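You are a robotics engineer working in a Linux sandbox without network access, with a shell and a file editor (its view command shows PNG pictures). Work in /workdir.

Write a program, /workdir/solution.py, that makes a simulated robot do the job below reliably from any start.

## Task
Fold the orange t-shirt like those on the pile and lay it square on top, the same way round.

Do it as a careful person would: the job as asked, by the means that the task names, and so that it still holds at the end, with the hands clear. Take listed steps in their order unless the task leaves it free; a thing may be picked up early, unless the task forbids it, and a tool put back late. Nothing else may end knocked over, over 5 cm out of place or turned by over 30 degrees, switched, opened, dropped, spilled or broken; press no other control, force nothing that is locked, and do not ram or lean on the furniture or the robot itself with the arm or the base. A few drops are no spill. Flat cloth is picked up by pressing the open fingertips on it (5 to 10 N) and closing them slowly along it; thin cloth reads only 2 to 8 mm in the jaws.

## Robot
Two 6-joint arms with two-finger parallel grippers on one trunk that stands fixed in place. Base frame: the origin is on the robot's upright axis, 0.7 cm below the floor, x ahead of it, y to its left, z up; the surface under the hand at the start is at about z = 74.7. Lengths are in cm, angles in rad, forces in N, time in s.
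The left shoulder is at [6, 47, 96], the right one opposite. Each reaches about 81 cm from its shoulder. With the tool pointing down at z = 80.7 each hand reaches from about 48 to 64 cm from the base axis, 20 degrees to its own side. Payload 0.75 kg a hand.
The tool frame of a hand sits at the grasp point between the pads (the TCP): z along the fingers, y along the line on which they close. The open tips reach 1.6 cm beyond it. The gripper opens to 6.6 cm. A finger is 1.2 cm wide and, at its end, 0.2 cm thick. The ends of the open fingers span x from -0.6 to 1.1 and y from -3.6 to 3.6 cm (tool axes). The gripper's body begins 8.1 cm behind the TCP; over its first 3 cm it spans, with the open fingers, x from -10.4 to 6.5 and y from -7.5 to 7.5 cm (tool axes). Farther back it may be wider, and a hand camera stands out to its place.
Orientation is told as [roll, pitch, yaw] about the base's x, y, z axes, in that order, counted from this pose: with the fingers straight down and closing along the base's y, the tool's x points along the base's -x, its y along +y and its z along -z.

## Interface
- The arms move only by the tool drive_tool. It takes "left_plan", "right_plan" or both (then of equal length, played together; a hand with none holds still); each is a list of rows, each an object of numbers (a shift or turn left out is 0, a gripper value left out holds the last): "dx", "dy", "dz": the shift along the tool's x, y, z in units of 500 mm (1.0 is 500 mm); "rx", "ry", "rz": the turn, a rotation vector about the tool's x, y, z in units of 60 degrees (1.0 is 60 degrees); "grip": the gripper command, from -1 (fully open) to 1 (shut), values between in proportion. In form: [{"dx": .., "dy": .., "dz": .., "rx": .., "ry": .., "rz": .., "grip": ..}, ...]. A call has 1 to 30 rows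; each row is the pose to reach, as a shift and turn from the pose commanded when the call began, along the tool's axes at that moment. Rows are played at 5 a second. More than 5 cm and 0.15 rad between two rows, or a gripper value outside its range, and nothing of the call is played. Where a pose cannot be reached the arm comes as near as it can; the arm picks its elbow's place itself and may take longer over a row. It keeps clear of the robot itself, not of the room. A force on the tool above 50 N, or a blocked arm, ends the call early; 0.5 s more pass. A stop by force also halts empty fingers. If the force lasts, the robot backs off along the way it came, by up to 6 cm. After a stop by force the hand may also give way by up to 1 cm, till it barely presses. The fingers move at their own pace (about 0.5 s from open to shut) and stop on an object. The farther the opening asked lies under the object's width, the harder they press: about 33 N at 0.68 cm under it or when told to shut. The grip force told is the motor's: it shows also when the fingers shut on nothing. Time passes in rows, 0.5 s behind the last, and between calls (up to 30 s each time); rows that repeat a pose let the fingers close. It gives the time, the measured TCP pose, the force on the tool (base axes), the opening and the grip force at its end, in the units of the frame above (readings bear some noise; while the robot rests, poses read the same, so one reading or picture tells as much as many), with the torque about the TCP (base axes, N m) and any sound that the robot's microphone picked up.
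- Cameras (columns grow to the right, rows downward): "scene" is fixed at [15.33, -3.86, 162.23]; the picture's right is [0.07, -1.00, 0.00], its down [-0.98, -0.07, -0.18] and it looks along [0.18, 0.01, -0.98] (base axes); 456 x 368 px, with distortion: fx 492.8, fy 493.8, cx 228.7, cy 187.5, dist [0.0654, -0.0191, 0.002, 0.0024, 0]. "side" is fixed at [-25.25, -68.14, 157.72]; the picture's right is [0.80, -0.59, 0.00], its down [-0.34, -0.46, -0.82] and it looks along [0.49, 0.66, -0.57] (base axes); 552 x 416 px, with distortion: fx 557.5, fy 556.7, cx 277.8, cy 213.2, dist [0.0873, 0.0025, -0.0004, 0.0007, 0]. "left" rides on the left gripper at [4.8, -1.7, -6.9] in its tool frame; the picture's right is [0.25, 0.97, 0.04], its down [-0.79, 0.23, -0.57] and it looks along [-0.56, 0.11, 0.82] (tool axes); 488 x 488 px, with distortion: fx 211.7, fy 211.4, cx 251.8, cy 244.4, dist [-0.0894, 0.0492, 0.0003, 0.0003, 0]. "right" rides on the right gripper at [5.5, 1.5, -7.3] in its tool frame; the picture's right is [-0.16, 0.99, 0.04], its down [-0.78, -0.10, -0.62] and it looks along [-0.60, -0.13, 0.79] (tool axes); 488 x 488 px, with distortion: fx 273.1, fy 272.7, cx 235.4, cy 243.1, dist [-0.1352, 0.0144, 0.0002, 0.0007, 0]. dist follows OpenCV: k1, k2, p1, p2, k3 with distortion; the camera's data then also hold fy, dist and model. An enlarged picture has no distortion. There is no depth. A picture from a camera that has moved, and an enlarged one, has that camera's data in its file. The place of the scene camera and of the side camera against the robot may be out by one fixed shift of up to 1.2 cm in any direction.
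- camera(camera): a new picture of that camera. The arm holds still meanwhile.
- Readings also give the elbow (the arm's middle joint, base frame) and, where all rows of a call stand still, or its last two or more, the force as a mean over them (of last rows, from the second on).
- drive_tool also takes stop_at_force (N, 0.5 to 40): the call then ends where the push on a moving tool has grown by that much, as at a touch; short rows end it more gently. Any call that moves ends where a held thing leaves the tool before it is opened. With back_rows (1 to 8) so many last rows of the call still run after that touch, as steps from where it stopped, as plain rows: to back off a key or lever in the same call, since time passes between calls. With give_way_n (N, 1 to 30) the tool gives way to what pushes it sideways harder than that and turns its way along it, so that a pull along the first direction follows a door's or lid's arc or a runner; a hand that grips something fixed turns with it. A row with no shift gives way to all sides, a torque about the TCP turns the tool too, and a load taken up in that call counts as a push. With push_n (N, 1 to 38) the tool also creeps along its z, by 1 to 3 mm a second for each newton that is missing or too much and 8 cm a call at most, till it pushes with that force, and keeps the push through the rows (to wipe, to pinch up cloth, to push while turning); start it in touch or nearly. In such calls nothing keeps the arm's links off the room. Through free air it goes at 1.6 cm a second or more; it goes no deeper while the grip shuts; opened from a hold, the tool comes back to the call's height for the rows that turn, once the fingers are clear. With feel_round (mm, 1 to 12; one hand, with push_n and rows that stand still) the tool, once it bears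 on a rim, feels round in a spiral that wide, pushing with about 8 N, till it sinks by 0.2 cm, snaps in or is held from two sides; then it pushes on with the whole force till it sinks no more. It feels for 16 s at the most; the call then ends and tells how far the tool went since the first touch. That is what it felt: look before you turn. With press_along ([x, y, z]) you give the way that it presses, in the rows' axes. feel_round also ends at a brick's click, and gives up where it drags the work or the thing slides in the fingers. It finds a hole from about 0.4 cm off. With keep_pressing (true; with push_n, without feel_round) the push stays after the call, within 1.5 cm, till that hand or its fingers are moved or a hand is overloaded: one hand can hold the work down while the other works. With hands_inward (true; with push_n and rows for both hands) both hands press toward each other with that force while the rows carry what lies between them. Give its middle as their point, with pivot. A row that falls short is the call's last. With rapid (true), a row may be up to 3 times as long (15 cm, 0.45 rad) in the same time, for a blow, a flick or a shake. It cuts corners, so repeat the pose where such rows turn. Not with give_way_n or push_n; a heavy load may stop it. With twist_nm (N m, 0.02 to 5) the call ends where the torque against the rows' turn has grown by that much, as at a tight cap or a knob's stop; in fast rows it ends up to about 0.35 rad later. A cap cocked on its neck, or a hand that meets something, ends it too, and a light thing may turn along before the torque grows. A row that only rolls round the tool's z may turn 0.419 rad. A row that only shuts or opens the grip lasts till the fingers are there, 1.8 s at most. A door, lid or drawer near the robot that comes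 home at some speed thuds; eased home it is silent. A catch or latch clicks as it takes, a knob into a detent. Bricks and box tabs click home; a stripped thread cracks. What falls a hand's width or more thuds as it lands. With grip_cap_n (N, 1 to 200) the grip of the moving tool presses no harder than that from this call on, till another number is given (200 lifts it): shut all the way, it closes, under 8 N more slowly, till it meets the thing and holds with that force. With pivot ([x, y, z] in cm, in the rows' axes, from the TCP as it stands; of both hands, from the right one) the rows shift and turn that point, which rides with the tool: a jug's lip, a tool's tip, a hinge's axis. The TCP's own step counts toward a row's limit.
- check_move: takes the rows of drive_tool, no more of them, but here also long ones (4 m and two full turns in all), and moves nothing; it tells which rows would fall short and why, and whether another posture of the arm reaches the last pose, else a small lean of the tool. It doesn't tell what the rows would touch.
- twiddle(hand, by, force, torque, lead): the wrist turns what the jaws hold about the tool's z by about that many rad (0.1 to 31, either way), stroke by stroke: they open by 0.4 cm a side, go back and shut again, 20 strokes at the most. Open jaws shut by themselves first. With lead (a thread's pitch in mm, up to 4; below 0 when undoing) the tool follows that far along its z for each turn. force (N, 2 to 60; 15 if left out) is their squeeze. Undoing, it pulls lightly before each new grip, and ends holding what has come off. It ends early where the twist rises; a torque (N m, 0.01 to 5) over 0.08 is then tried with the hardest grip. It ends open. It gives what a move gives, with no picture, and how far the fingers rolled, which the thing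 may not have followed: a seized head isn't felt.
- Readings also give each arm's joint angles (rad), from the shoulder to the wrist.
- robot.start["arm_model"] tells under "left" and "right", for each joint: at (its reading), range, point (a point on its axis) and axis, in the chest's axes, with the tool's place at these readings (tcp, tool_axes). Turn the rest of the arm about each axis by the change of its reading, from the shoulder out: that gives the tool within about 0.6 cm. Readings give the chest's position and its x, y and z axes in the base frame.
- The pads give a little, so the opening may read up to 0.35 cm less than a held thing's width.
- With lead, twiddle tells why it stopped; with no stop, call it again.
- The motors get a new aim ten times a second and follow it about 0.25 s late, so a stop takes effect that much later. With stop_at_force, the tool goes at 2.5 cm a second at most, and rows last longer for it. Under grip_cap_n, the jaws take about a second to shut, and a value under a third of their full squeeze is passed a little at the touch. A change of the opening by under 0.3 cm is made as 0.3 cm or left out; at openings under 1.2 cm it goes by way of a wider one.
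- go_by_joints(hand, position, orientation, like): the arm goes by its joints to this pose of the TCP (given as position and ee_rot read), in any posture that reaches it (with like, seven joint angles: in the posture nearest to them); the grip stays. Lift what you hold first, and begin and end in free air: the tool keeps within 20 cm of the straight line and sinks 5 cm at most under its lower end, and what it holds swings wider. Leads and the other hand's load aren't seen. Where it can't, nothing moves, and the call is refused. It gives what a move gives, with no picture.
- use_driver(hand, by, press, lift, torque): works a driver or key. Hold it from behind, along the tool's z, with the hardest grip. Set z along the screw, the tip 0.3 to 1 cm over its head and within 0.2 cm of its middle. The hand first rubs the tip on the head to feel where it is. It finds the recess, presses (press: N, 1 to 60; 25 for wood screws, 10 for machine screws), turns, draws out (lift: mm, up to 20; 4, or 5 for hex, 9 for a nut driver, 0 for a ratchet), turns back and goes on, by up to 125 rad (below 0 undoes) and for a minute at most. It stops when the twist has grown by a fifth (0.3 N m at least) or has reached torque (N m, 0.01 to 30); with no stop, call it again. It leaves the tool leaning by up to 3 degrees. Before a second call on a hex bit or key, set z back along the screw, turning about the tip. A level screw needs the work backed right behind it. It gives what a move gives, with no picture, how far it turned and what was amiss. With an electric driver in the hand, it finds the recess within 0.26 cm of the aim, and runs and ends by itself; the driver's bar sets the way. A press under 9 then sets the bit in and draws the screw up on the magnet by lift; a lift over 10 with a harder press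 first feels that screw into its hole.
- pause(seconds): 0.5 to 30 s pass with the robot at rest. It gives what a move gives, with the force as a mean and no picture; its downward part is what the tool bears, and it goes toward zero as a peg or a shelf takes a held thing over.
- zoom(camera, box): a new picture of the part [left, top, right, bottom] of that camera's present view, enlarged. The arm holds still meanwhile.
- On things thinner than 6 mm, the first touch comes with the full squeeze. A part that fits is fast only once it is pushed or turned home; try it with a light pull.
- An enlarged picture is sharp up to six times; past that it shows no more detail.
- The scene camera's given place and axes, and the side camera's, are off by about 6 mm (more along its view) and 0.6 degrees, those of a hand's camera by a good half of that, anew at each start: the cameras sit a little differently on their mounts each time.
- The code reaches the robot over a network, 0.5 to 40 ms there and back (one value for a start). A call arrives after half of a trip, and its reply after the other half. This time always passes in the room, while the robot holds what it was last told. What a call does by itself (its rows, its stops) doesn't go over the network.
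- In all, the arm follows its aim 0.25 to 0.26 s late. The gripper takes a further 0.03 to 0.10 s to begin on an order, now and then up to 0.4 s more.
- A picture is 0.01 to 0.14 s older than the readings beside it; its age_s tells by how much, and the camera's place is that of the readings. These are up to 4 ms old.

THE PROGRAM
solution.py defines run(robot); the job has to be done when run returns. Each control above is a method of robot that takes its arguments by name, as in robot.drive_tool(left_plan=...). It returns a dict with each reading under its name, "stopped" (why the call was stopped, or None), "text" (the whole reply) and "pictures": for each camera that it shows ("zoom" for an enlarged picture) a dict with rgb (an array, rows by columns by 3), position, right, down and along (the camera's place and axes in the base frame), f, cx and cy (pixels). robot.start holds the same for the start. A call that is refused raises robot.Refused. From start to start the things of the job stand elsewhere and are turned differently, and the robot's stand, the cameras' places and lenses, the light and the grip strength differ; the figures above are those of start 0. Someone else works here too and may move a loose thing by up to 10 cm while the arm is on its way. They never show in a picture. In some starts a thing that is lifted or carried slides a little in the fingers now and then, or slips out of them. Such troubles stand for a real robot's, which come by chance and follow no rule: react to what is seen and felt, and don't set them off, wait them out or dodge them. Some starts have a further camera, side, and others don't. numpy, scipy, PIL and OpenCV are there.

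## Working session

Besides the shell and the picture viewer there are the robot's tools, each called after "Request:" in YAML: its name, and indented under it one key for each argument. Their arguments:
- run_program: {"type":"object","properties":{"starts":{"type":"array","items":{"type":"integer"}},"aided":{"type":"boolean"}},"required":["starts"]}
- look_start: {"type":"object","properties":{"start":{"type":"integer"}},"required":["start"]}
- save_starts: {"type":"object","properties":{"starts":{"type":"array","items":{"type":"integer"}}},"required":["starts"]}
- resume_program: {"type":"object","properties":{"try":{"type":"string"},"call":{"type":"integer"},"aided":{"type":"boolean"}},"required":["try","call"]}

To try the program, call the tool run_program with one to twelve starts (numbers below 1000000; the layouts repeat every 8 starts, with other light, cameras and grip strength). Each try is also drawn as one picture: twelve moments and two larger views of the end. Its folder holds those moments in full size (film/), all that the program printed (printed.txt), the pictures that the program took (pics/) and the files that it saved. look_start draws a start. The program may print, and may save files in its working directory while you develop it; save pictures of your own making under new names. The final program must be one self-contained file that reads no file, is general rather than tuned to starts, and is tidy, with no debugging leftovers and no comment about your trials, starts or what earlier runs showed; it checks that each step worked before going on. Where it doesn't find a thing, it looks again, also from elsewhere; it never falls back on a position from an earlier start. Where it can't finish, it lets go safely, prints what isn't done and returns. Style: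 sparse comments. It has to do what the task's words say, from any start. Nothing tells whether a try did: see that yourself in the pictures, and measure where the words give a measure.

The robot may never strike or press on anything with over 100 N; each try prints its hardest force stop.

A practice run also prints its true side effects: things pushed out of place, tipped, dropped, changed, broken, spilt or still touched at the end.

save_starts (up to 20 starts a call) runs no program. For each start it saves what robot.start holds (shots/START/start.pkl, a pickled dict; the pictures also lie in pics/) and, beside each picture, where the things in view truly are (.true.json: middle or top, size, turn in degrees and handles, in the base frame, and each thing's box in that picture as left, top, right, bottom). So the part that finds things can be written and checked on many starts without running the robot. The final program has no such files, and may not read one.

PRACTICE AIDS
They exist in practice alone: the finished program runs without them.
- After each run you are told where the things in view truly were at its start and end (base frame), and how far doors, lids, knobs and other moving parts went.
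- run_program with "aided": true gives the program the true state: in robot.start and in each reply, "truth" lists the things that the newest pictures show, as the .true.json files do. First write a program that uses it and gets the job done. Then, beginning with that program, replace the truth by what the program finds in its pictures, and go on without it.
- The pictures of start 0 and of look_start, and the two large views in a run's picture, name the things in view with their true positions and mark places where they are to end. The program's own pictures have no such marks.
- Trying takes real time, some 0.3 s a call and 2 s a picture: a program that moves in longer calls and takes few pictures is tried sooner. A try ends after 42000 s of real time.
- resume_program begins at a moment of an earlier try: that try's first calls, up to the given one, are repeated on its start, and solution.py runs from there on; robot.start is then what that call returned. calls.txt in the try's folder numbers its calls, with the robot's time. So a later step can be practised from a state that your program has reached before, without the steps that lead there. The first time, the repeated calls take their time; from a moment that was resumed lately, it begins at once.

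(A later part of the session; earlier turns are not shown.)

View /workdir/m.png

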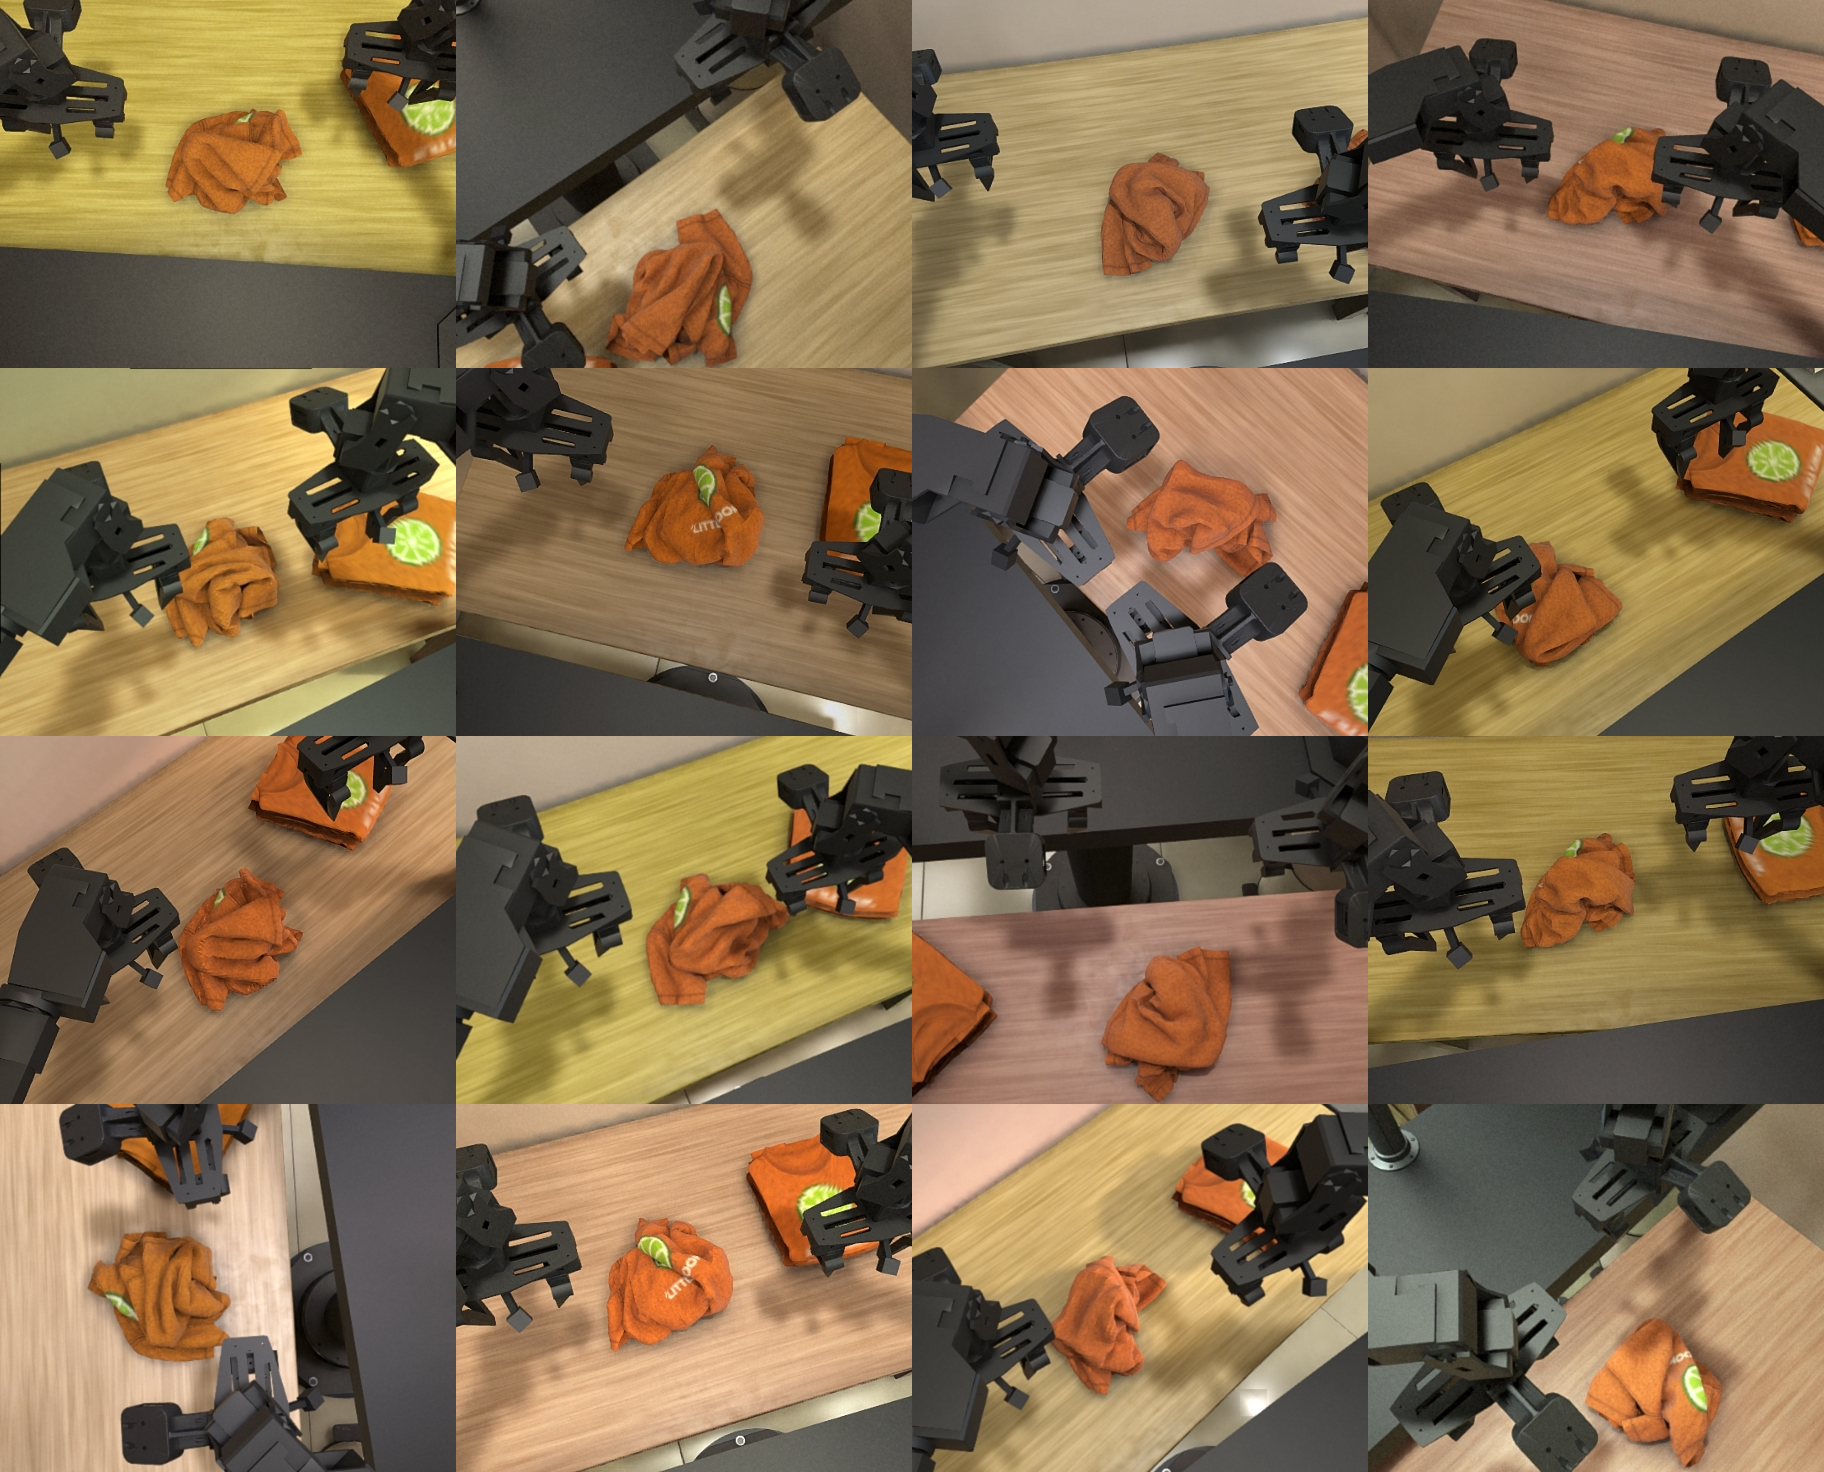

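```bash
cd /workdir; python -c "
import pickle,numpy as np,cv2,json,glob
for c in ['side','right','left']:
  ims=[]
  for i in range(16):
    s=pickle.load(open(f'shots/{i}/start.pkl','rb'))
    ims.append(cv2.resize(s['pictures'][c]['rgb'][...,::-1],(488,400 if c=='side' else 488)))
    if c!='x':print(c,i,s['pictures'][c]['position'],s['pictures'][c]['along'],s['pictures'][c]['f'],s['pictures'][c]['rgb'].shape)
  cv2.imwrite(f'm_{c}.png',np.vstack([np.hstack(ims[i*4:i*4+4]) for i in range(4)]))
"; python -c "
import sys,pkgutil;print([m.name for m in pkgutil.iter_modules() if 'site-packages' in str(m.module_finder)])
import numpy,scipy,cv2;print(numpy.__version__,scipy.__version__,cv2.__version__)"
```

```text
side 0 [-25.25 -68.14 157.72] [ 0.4887  0.6626 -0.5676] 557.5 (416, 552, 3)
side 1 [ 22.    51.91 138.65] [ 0.1526 -0.7347 -0.661 ] 585.9 (416, 552, 3)
side 2 [ 68.35  47.99 146.39] [-0.4595 -0.5233 -0.7177] 557.5 (416, 552, 3)
side 3 [ 69.68  26.73 137.71] [-0.5952 -0.4466 -0.6681] 552.0 (416, 552, 3)
side 4 [ 72.37  27.6  136.07] [-0.5798 -0.5015 -0.6421] 563.1 (416, 552, 3)
side 5 [ 63.54  55.93 126.56] [-0.4364 -0.7376 -0.5152] 552.0 (416, 552, 3)
side 6 [ 63.09 -42.02 130.62] [-0.4593  0.685  -0.5655] 563.1 (416, 552, 3)
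side 7 [ 61.58 -27.43 143.22] [-0.4914  0.4378 -0.7529] 552.0 (416, 552, 3)
side 8 [ 59.82 -23.01 146.64] [-0.4801  0.3894 -0.786 ] 557.5 (416, 552, 3)
side 9 [ 31.3   65.43 126.65] [ 0.0174 -0.9031 -0.4292] 557.5 (416, 552, 3)
side 10 [ 27.61 -67.83 158.1 ] [ 0.1077  0.782  -0.6139] 563.1 (416, 552, 3)
side 11 [ 70.3   34.09 126.96] [-0.609  -0.586  -0.5345] 563.1 (416, 552, 3)
side 12 [ -7.55 -43.05 126.56] [ 0.6811  0.5913 -0.4318] 574.4 (416, 552, 3)
side 13 [ 58.19 -25.62 144.63] [-0.3868  0.4973 -0.7766] 563.1 (416, 552, 3)
side 14 [ 29.06 -44.1  135.01] [ 0.0599  0.7806 -0.6222] 580.1 (416, 552, 3)
side 15 [ -2.06  25.61 143.22] [ 0.5079 -0.4916 -0.7073] 574.4 (416, 552, 3)
right 0 [ 34.34 -21.41 110.21] [ 0.5906 -0.1351 -0.7956] 273.1 (488, 488, 3)
right 1 [ 28.28 -11.41 104.73] [ 0.5626 -0.1157 -0.8186] 219.9 (488, 488, 3)
right 2 [ 22.6   -3.74 112.35] [ 0.5383 -0.1308 -0.8326] 278.2 (488, 488, 3)
right 3 [ 27.17 -14.37 109.62] [ 0.5676 -0.1729 -0.8049] 188.9 (488, 488, 3)
right 4 [ 25.81 -15.49 112.96] [ 0.5241 -0.084  -0.8475] 209.1 (488, 488, 3)
right 5 [ 28.08  -8.73 104.31] [ 0.6302 -0.1571 -0.7604] 223.6 (488, 488, 3)
right 6 [ 22.41  -5.83 114.81] [ 0.5587 -0.1346 -0.8184] 245.4 (488, 488, 3)
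right 7 [ 30.9  -19.2  109.29] [ 0.5464 -0.1216 -0.8287] 206.5 (488, 488, 3)
right 8 [ 25.7  -15.14 117.62] [ 0.5785 -0.1419 -0.8032] 216.9 (488, 488, 3)
right 9 [ 29.34  -6.05 107.8 ] [ 0.5866 -0.2262 -0.7777] 214.6 (488, 488, 3)
right 10 [ 22.48  -5.09 112.76] [ 0.5053 -0.1892 -0.842 ] 199.7 (488, 488, 3)
right 11 [ 30.49 -20.21 113.31] [ 0.5293 -0.1113 -0.8412] 251.1 (488, 488, 3)
right 12 [ 31.84 -18.23 109.1 ] [ 0.5914 -0.2277 -0.7736] 195.1 (488, 488, 3)
right 13 [ 28.16  -8.47 108.4 ] [ 0.5349 -0.1144 -0.8371] 183.5 (488, 488, 3)
right 14 [ 21.98  -7.24 114.71] [ 0.6343 -0.1416 -0.76  ] 197.0 (488, 488, 3)
right 15 [ 25.92 -14.59 113.91] [ 0.5688 -0.2056 -0.7963] 308.6 (488, 488, 3)
left 0 [ 27.37  13.24 110.64] [ 0.5469  0.1188 -0.8287] 211.7 (488, 488, 3)
left 1 [ 24.49  18.82 117.33] [ 0.555   0.137  -0.8205] 214.6 (488, 488, 3)
left 2 [ 40.43  34.28 110.75] [ 0.6306  0.1246 -0.7661] 199.9 (488, 488, 3)
left 3 [ 28.63   9.61 104.26] [ 0.5651  0.0985 -0.8192] 204.2 (488, 488, 3)
left 4 [ 28.84   6.68 110.03] [ 0.551   0.1827 -0.8143] 186.7 (488, 488, 3)
left 5 [ 32.56  24.54 113.38] [ 0.5736  0.1183 -0.8105] 183.8 (488, 488, 3)
left 6 [ 22.2    9.24 114.65] [ 0.56    0.1093 -0.8212] 208.2 (488, 488, 3)
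left 7 [ 27.36  12.98 108.92] [ 0.587   0.0984 -0.8036] 205.2 (488, 488, 3)
left 8 [ 27.49  12.78 106.84] [ 0.6037  0.1498 -0.783 ] 262.7 (488, 488, 3)
left 9 [ 28.99  22.27 116.47] [ 0.5423  0.1725 -0.8223] 189.7 (488, 488, 3)
left 10 [ 30.69  21.04 113.08] [ 0.5077  0.132  -0.8514] 220.0 (488, 488, 3)
left 11 [ 22.83   8.15 115.08] [ 0.6429  0.1319 -0.7545] 187.1 (488, 488, 3)
left 12 [ 28.99   5.83 110.34] [ 0.6221  0.1471 -0.769 ] 210.2 (488, 488, 3)
left 13 [ 31.75  24.74 112.61] [ 0.6209  0.1577 -0.7679] 202.8 (488, 488, 3)
left 14 [ 30.5   19.78 109.14] [ 0.5278  0.0856 -0.8451] 216.2 (488, 488, 3)
left 15 [ 22.64   6.45 113.02] [ 0.54    0.144  -0.8293] 192.4 (488, 488, 3)
['OpenGL', 'PIL', 'absl', 'etils', 'fsspec', 'glfw', 'importlib_resources', 'mujoco', 'numpy', 'scipy', 'typing_extensions', 'zipp']
2.3.5 1.16.1 4.12.0
```

View /workdir/m_side.png

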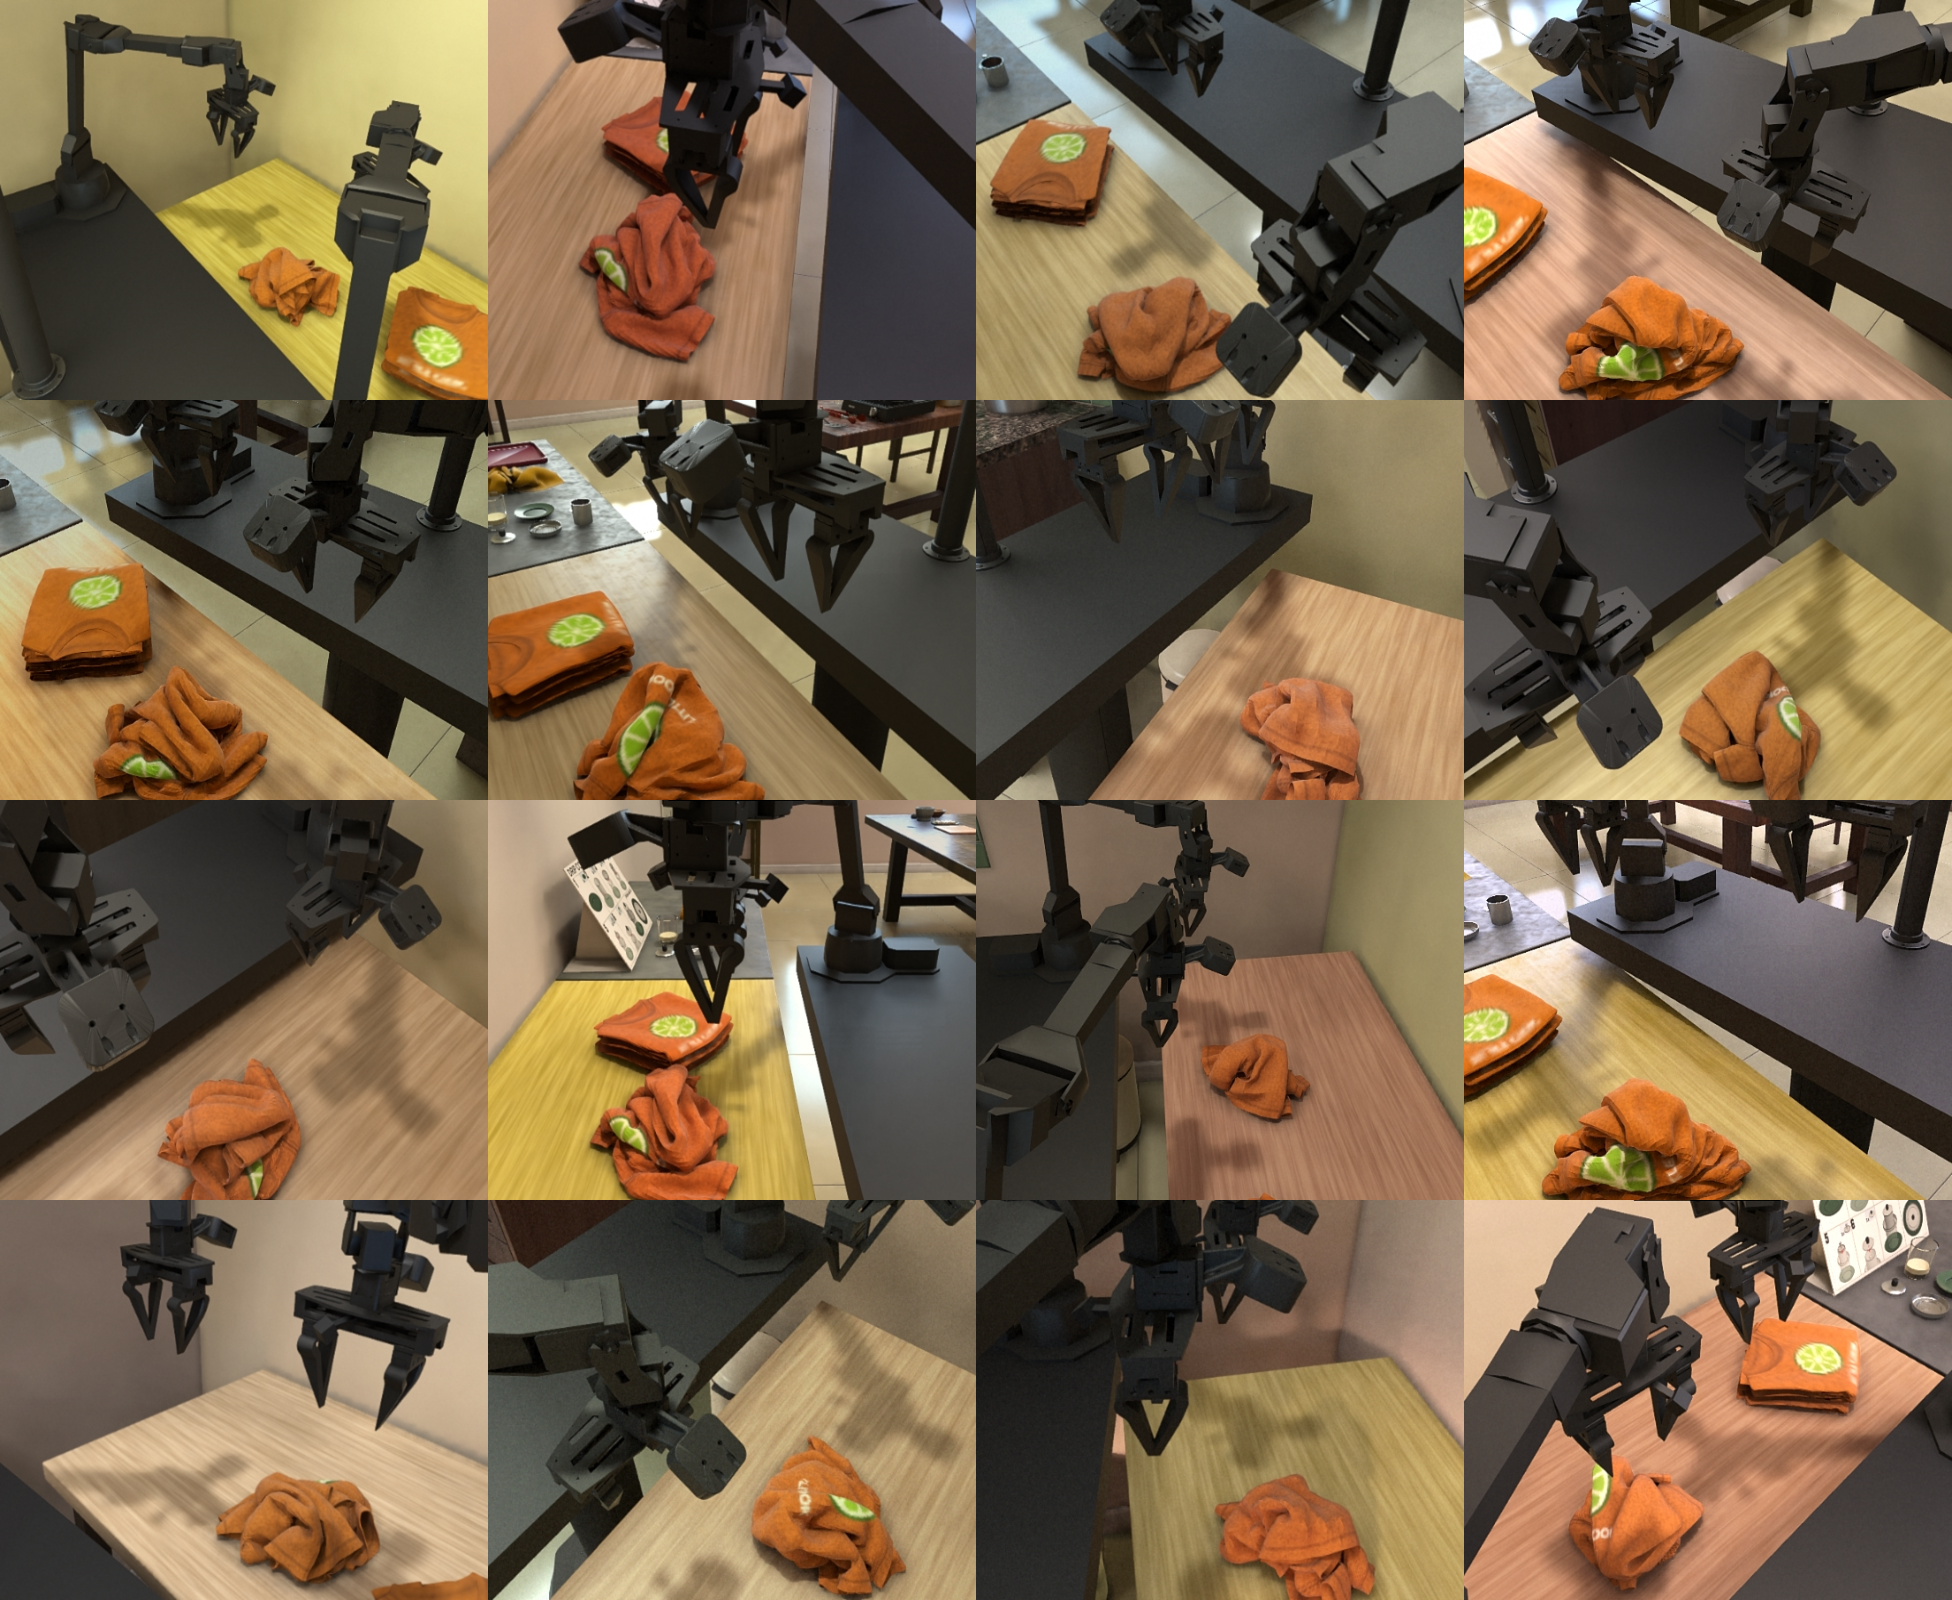

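View /workdir/m_right.png

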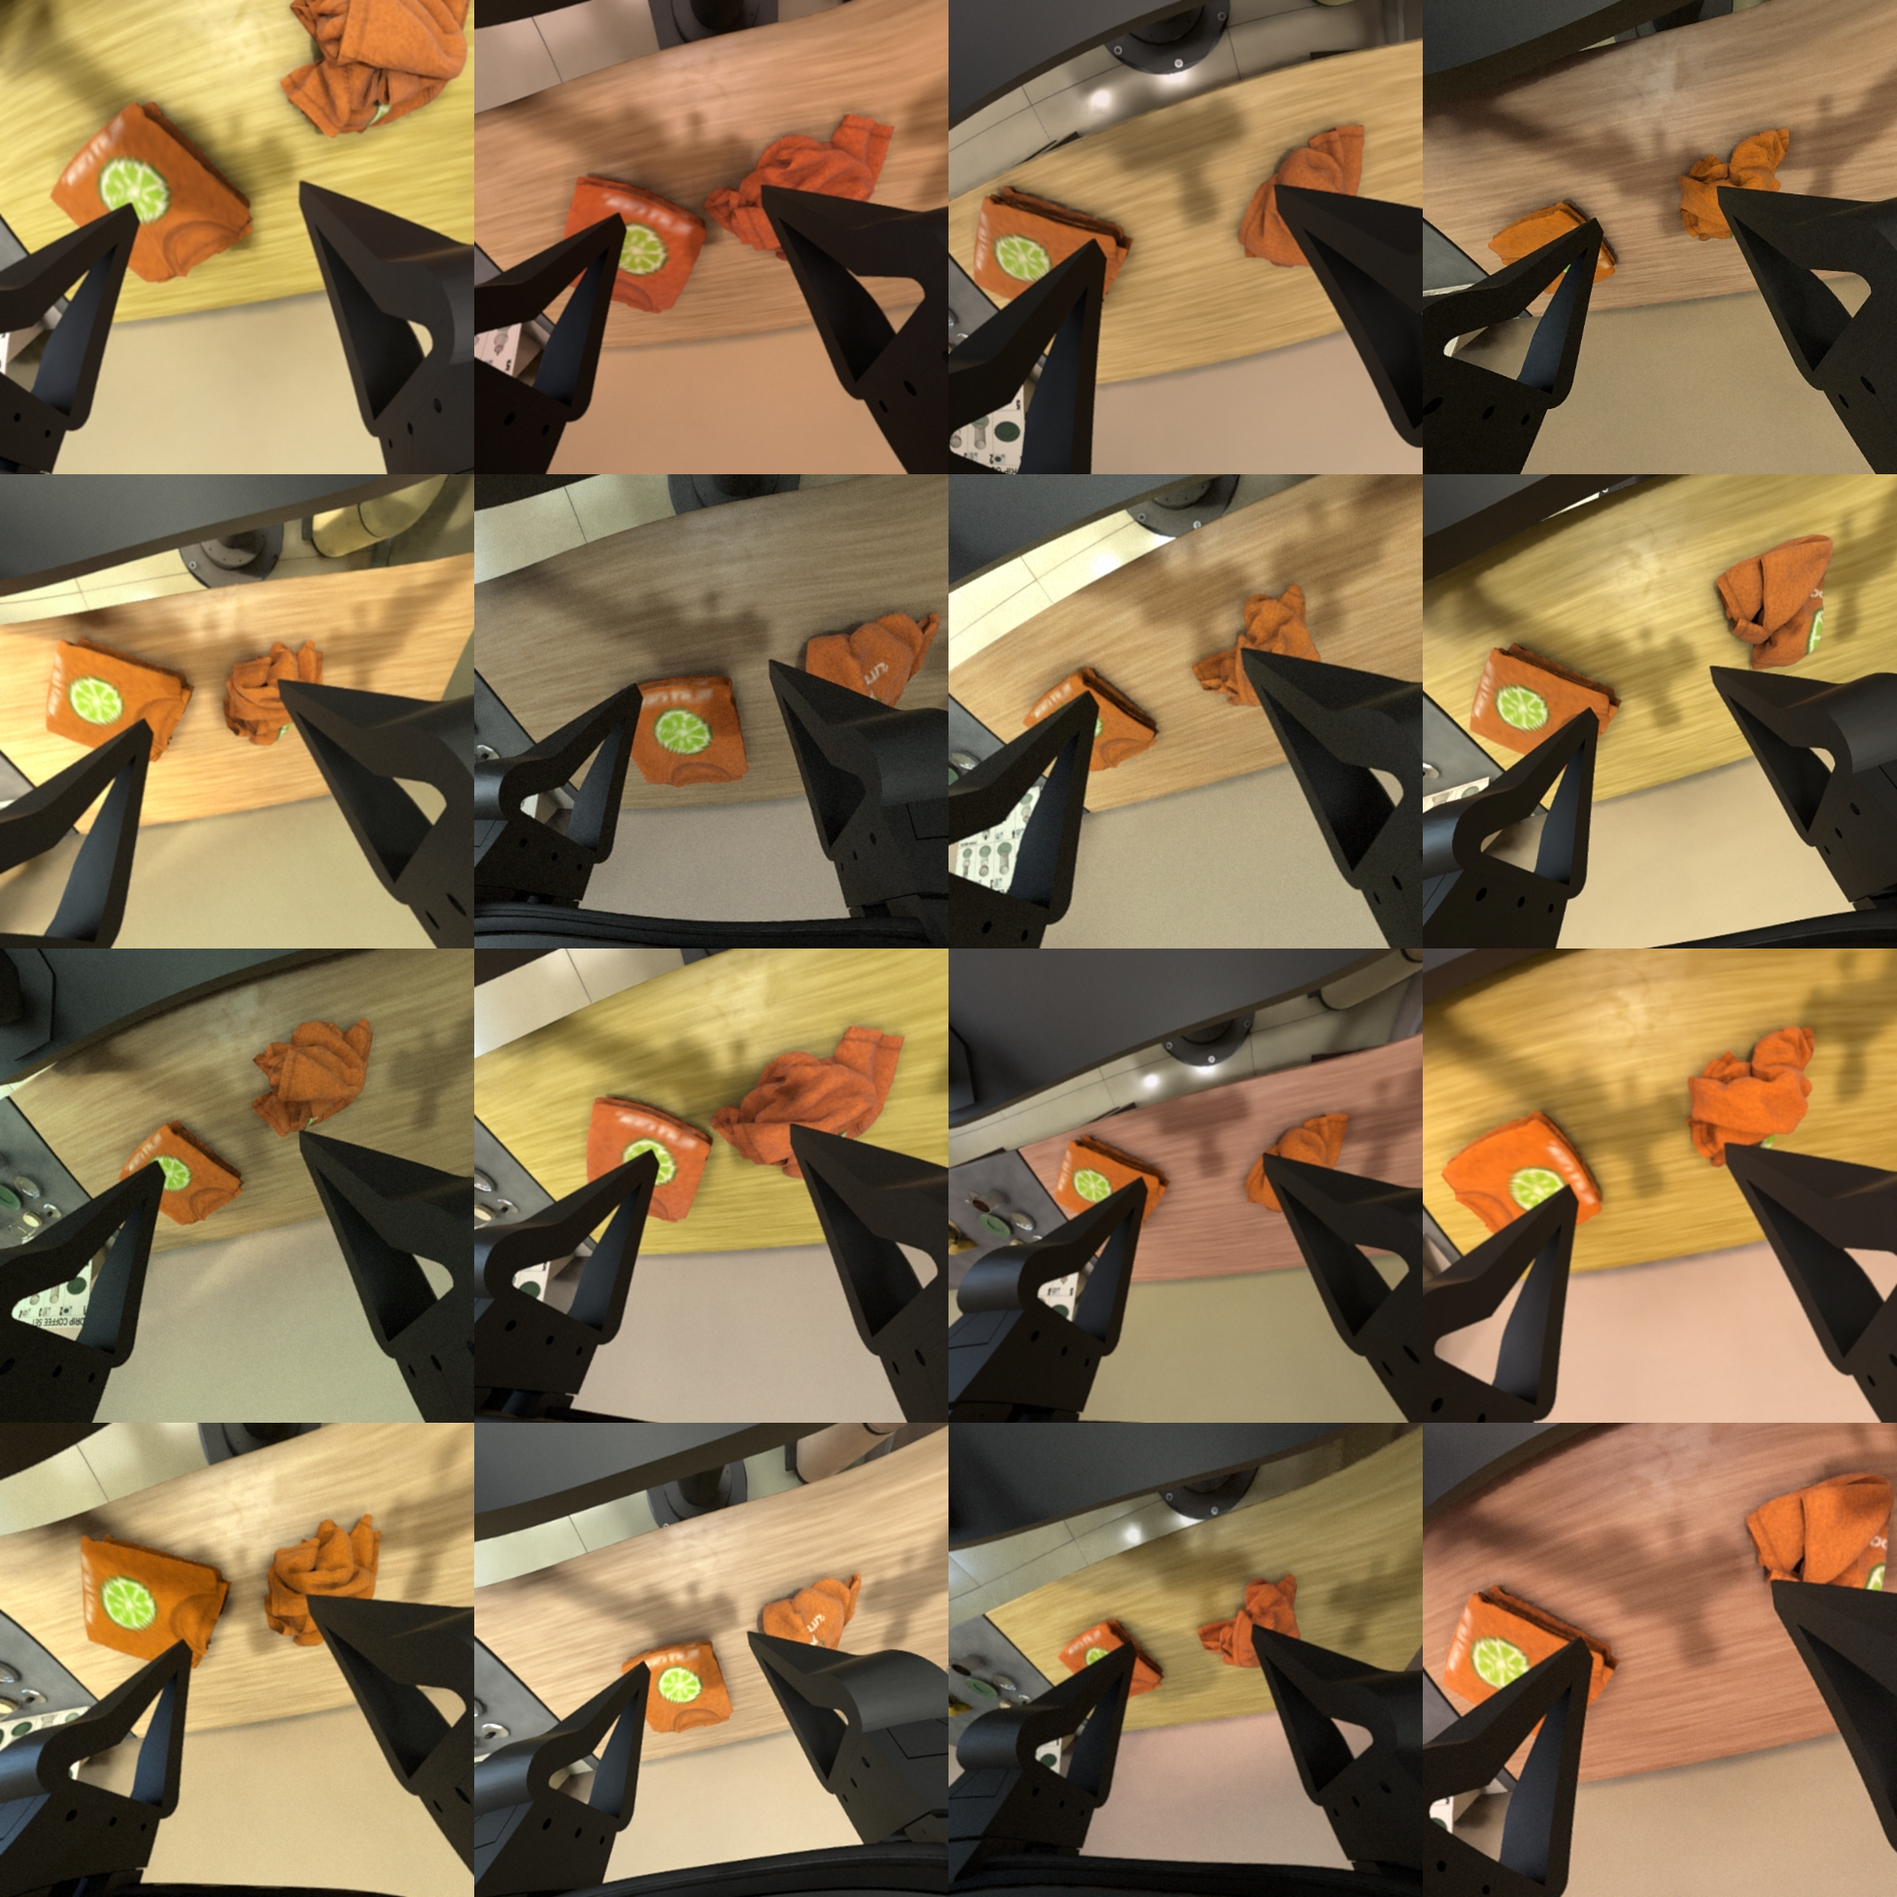

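```bash
mkdir -p /workdir/dev && cd /workdir && cat > dev/base0.py <<'EOF'
import time, pickle
import numpy as np, cv2
from scipy.spatial.transform import Rotation as Rot, Slerp
R0 = np.diag([-1., 1., -1.])
def rpy(r): return Rot.from_euler('xyz', r).as_matrix() @ R0
class Bot:
    def __init__(s, robot):
        s.r = robot; s.last = robot.start
        s.cmd = {h: s.pose(h) for h in ('left', 'right')}
        s.grip = {'left': -1, 'right': -1}
    def pose(s, h): return np.array(s.last[h + '_position']), rpy(s.last[h + '_ee_rot'])
    def rows(s, h, poses):
        p0, r0 = s.cmd[h]; out = []
        for p, r, g in poses:
            d = r0.T @ (p - p0) / 50; v = Rot.from_matrix(r0.T @ r).as_rotvec() / (np.pi / 3)
            out.append(dict(dx=float(d[0]), dy=float(d[1]), dz=float(d[2]), rx=float(v[0]), ry=float(v[1]), rz=float(v[2]), grip=float(g)))
        return out
    def go(s, step=4.0, hold=0, kw={}, **goals):
        n = 1
        G = {}
        for h, g in goals.items():
            p0, r0 = s.cmd[h]
            p = p0 if g[0] is None else np.array(g[0], float); r = r0 if len(g) < 2 or g[1] is None else g[1]
            G[h] = (p, r, g[2] if len(g) > 2 else s.grip[h])
            n = max(n, int(np.ceil(np.linalg.norm(p - p0) / step)), int(np.ceil(Rot.from_matrix(r0.T @ r).magnitude() / 0.14)))
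        plans = {}
        for h, (p, r, g) in G.items():
            p0, r0 = s.cmd[h]; v = Rot.from_matrix(r0.T @ r).as_rotvec()
            plans[h] = [(p0 + (p - p0) * t, r0 @ Rot.from_rotvec(v * t).as_matrix(), s.grip[h] + (g - s.grip[h]) * t) for t in np.arange(1, n + 1) / n]
            plans[h] += [plans[h][-1]] * hold
        for i in range(0, n + hold, 30):
            t = time.time()
            s.last = s.r.drive_tool(**{h + '_plan': s.rows(h, pl[i:i + 30]) for h, pl in plans.items()}, **kw)
            for h, pl in plans.items():
                q = pl[i:i + 30][-1]; s.cmd[h] = q[:2]; s.grip[h] = q[2]
            print('go %.1fs clock %.1f' % (time.time() - t, s.last['clock']), s.last['stopped'], list(s.last['pictures']))
            for h in plans:
                print('   ', h, 'cmd', s.cmd[h][0].round(2), 'at', s.last[h + '_position'], 'rot err', Rot.from_matrix(s.pose(h)[1] @ s.cmd[h][1].T).as_rotvec().round(3), 'F', s.last[h + '_contact_force'], 'gap', s.last[h + '_finger_gap'])
        return s.last
EOF
cat dev/base0.py > solution.py; cat >> solution.py <<'EOF'
def run(robot):
    import os; print(os.getcwd(), os.cpu_count())
    b = Bot(robot)
    r = b.go(left=([35, 40, 110], R0), right=([35, -50, 110], R0))
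    print(r['text']); print(r.keys())
    for c in ['scene', 'left', 'right', 'side']:
        t = time.time(); r = robot.camera(camera=c); print(c, time.time() - t, r['text'], r.keys())
    t = time.time(); r = robot.zoom(camera='scene', box=[150, 90, 310, 230]); print(time.time() - t, r['text'], {k: (v if k != 'rgb' else v.shape) for k, v in r['pictures']['zoom'].items()})
    t = time.time(); r = robot.zoom(camera='scene', box=[0, 0, 456, 368]); print(time.time() - t, r['text'], {k: (v if k != 'rgb' else v.shape) for k, v in r['pictures']['zoom'].items()})
    r = robot.check_move(left_plan=b.rows('left', [(np.array([50., -10, 80]), R0, -1)])); print(r)
    b.go(right=([36, -5, 95], R0))
    b.go(right=([36, -5, 79], R0), step=2)
    b.go(right=(None, None, 1), hold=3)
    b.go(right=([36, -5, 125], R0))
    print(b.last['text'], b.last.get('truth'))
    for c in ['scene', 'side']:
        r = robot.camera(camera=c); print(r.get('truth'))
    b.go(right=([45, 0, 100], R0))
    b.go(right=(None, None, -1), hold=3)
    r = robot.camera(camera='scene'); print(r.get('truth'))
EOF
```

```text
(no output)
```

Request:
run_program:
  starts: [0]
  aided: true

```text
start 0: the program ran to its end; ended at 16 s after 17 calls; force stops 0; side effects: class tee is still touched; picture: runs/003_start0/film.png
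truly, at the start (base frame, cm): orange t-shirt middle [36.0, -4.8, 77.7], its own corners (two of the hem, then the upper outer ends) [[29.8, -14.2, 75.1], [33.1, -11.2, 75.5], [38.4, -14.7, 74.8], [31.3, 5.5, 74.8]], the middle of its top edge [42.5, -12.8, 74.9], 20% lying open; folded orange t-shirt middle [49.4, -36.4, 79.6]; folded orange t-shirt middle [49.6, -36.9, 77.6]; folded orange t-shirt middle [49.8, -36.1, 75.7]
truly, at the end (base frame, cm): orange t-shirt middle [39.7, -1.7, 77.7], its own corners (two of the hem, then the upper outer ends) [[32.8, -4.5, 76.2], [37.0, -3.8, 79.0], [41.0, -8.9, 77.1], [31.3, 5.5, 74.8]], the middle of its top edge [42.6, -12.5, 74.9], 17% lying open; folded orange t-shirt middle [49.4, -36.4, 79.6]; folded orange t-shirt middle [49.8, -36.1, 75.7]; folded orange t-shirt middle [49.6, -36.9, 77.6]
.3, 74.9], [42.4, 2.9, 74.8], [30.1, 6.3, 74.9]], 'top_z': 108.8, 'own_corners': [[27.4, -7.0, 92.6], [31.1, -8.0, 98.4], [40.9, -11.0, 81.9], [31.3, 5.5, 74.8]], 'lies_open': 0.15, 'neck': [42.6, -12.5, 74.9]}, {'name': 'folded orange t-shirt', 'centre': [49.4, -36.4, 79.6], 'corners': [[36.4, -32.2, 80.6], [44.8, -49.2, 80.6], [62.5, -40.8, 80.6], [56.5, -23.2, 79.8]], 'top_z': 80.7}]
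[{'name': 'orange t-shirt', 'centre': [36.4, -4.8, 90.3], 'corners': [[27.5, -7.5, 96.1], [42.3, -13.3, 74.9], [42.4, 2.9, 74.8], [30.1, 6.3, 74.9]], 'top_z': 108.8, 'own_corners': [[27.4, -7.0, 92.6], [31.1, -8.0, 98.4], [40.9, -11.0, 81.9], [31.3, 5.5, 74.8]], 'lies_open': 0.15, 'neck': [42.6, -12.5, 74.9]}, {'name': 'folded orange t-shirt', 'centre': [49.4, -36.4, 79.6], 'corners': [[36.4, -32.2, 80.6], [44.8, -49.2, 80.6], [62.5, -40.8, 80.6], [56.5, -23.2, 79.8]], 'top_z': 80.7}]
[{'name': 'orange t-shirt', 'centre': [36.4, -4.8, 90.3], 'corners': [[27.5, -7.5, 96.1], [42.3, -13.3, 74.9], [42.4, 2.9, 74.8], [30.1, 6.3, 74.9]], 'top_z': 108.8, 'own_corners': [[27.4, -7.0, 92.6], [31.1, -7.9, 98.4], [40.9, -11.0, 81.9], [31.3, 5.5, 74.8]], 'lies_open': 0.15, 'neck': [42.6, -12.5, 74.9]}, {'name': 'folded orange t-shirt', 'centre': [49.4, -36.4, 79.6], 'corners': [[36.4, -32.2, 80.6], [44.8, -49.2, 80.6], [62.5, -40.8, 80.6], [56.5, -23.2, 79.8]], 'top_z': 80.7}]
go 33.6s clock 14.1 None []
    right cmd [ 45.   0. 100.] at [43.88, -0.78, 84.97] rot err [-0.01  -0.002 -0.   ] F [-4.6, -5.5, 2.1] gap 0.96
go 18.6s clock 15.8 None []
    right cmd [ 45.   0. 100.] at [43.77, -0.82, 84.15] rot err [-0.014  0.007  0.002] F [2.5, 3.1, 0.3] gap 6.61
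[{'name': 'orange t-shirt', 'centre': [39.7, -1.7, 77.7], 'corners': [[31.6, -6.8, 75.1], [42.3, -13.3, 74.9], [47.0, 6.1, 76.6], [29.9, 6.4, 75.7]], 'top_z': 84.9, 'own_corners': [[32.8, -4.5, 76.2], [37.0, -3.8, 79.0], [41.0, -8.9, 77.1], [31.3, 5.5, 74.8]], 'lies_open': 0.17, 'neck': [42.6, -12.5, 74.9]}, {'name': 'folded orange t-shirt', 'centre': [49.4, -36.4, 79.6], 'corners': [[36.4, -32.2, 80.6], [44.8, -49.2, 80.6], [62.5, -40.8, 80.6], [56.5, -23.2, 79.8]], 'top_z': 80.7}, {'name': 'folded orange t-shirt', 'centre': [49.8, -36.1, 75.7], 'corners': [[37.0, -31.6, 76.6], [44.9, -48.8, 76.5], [62.7, -40.9, 76.6], [57.1, -23.2, 76.1]], 'top_z': 76.7}, {'name': 'folded orange t-shirt', 'centre': [49.6, -36.9, 77.6], 'corners': [[36.5, -33.0, 78.6], [45.3, -49.8, 78.5], [62.8, -41.2, 78.5], [56.4, -23.6, 78.0]], 'top_z': 78.7}]
```

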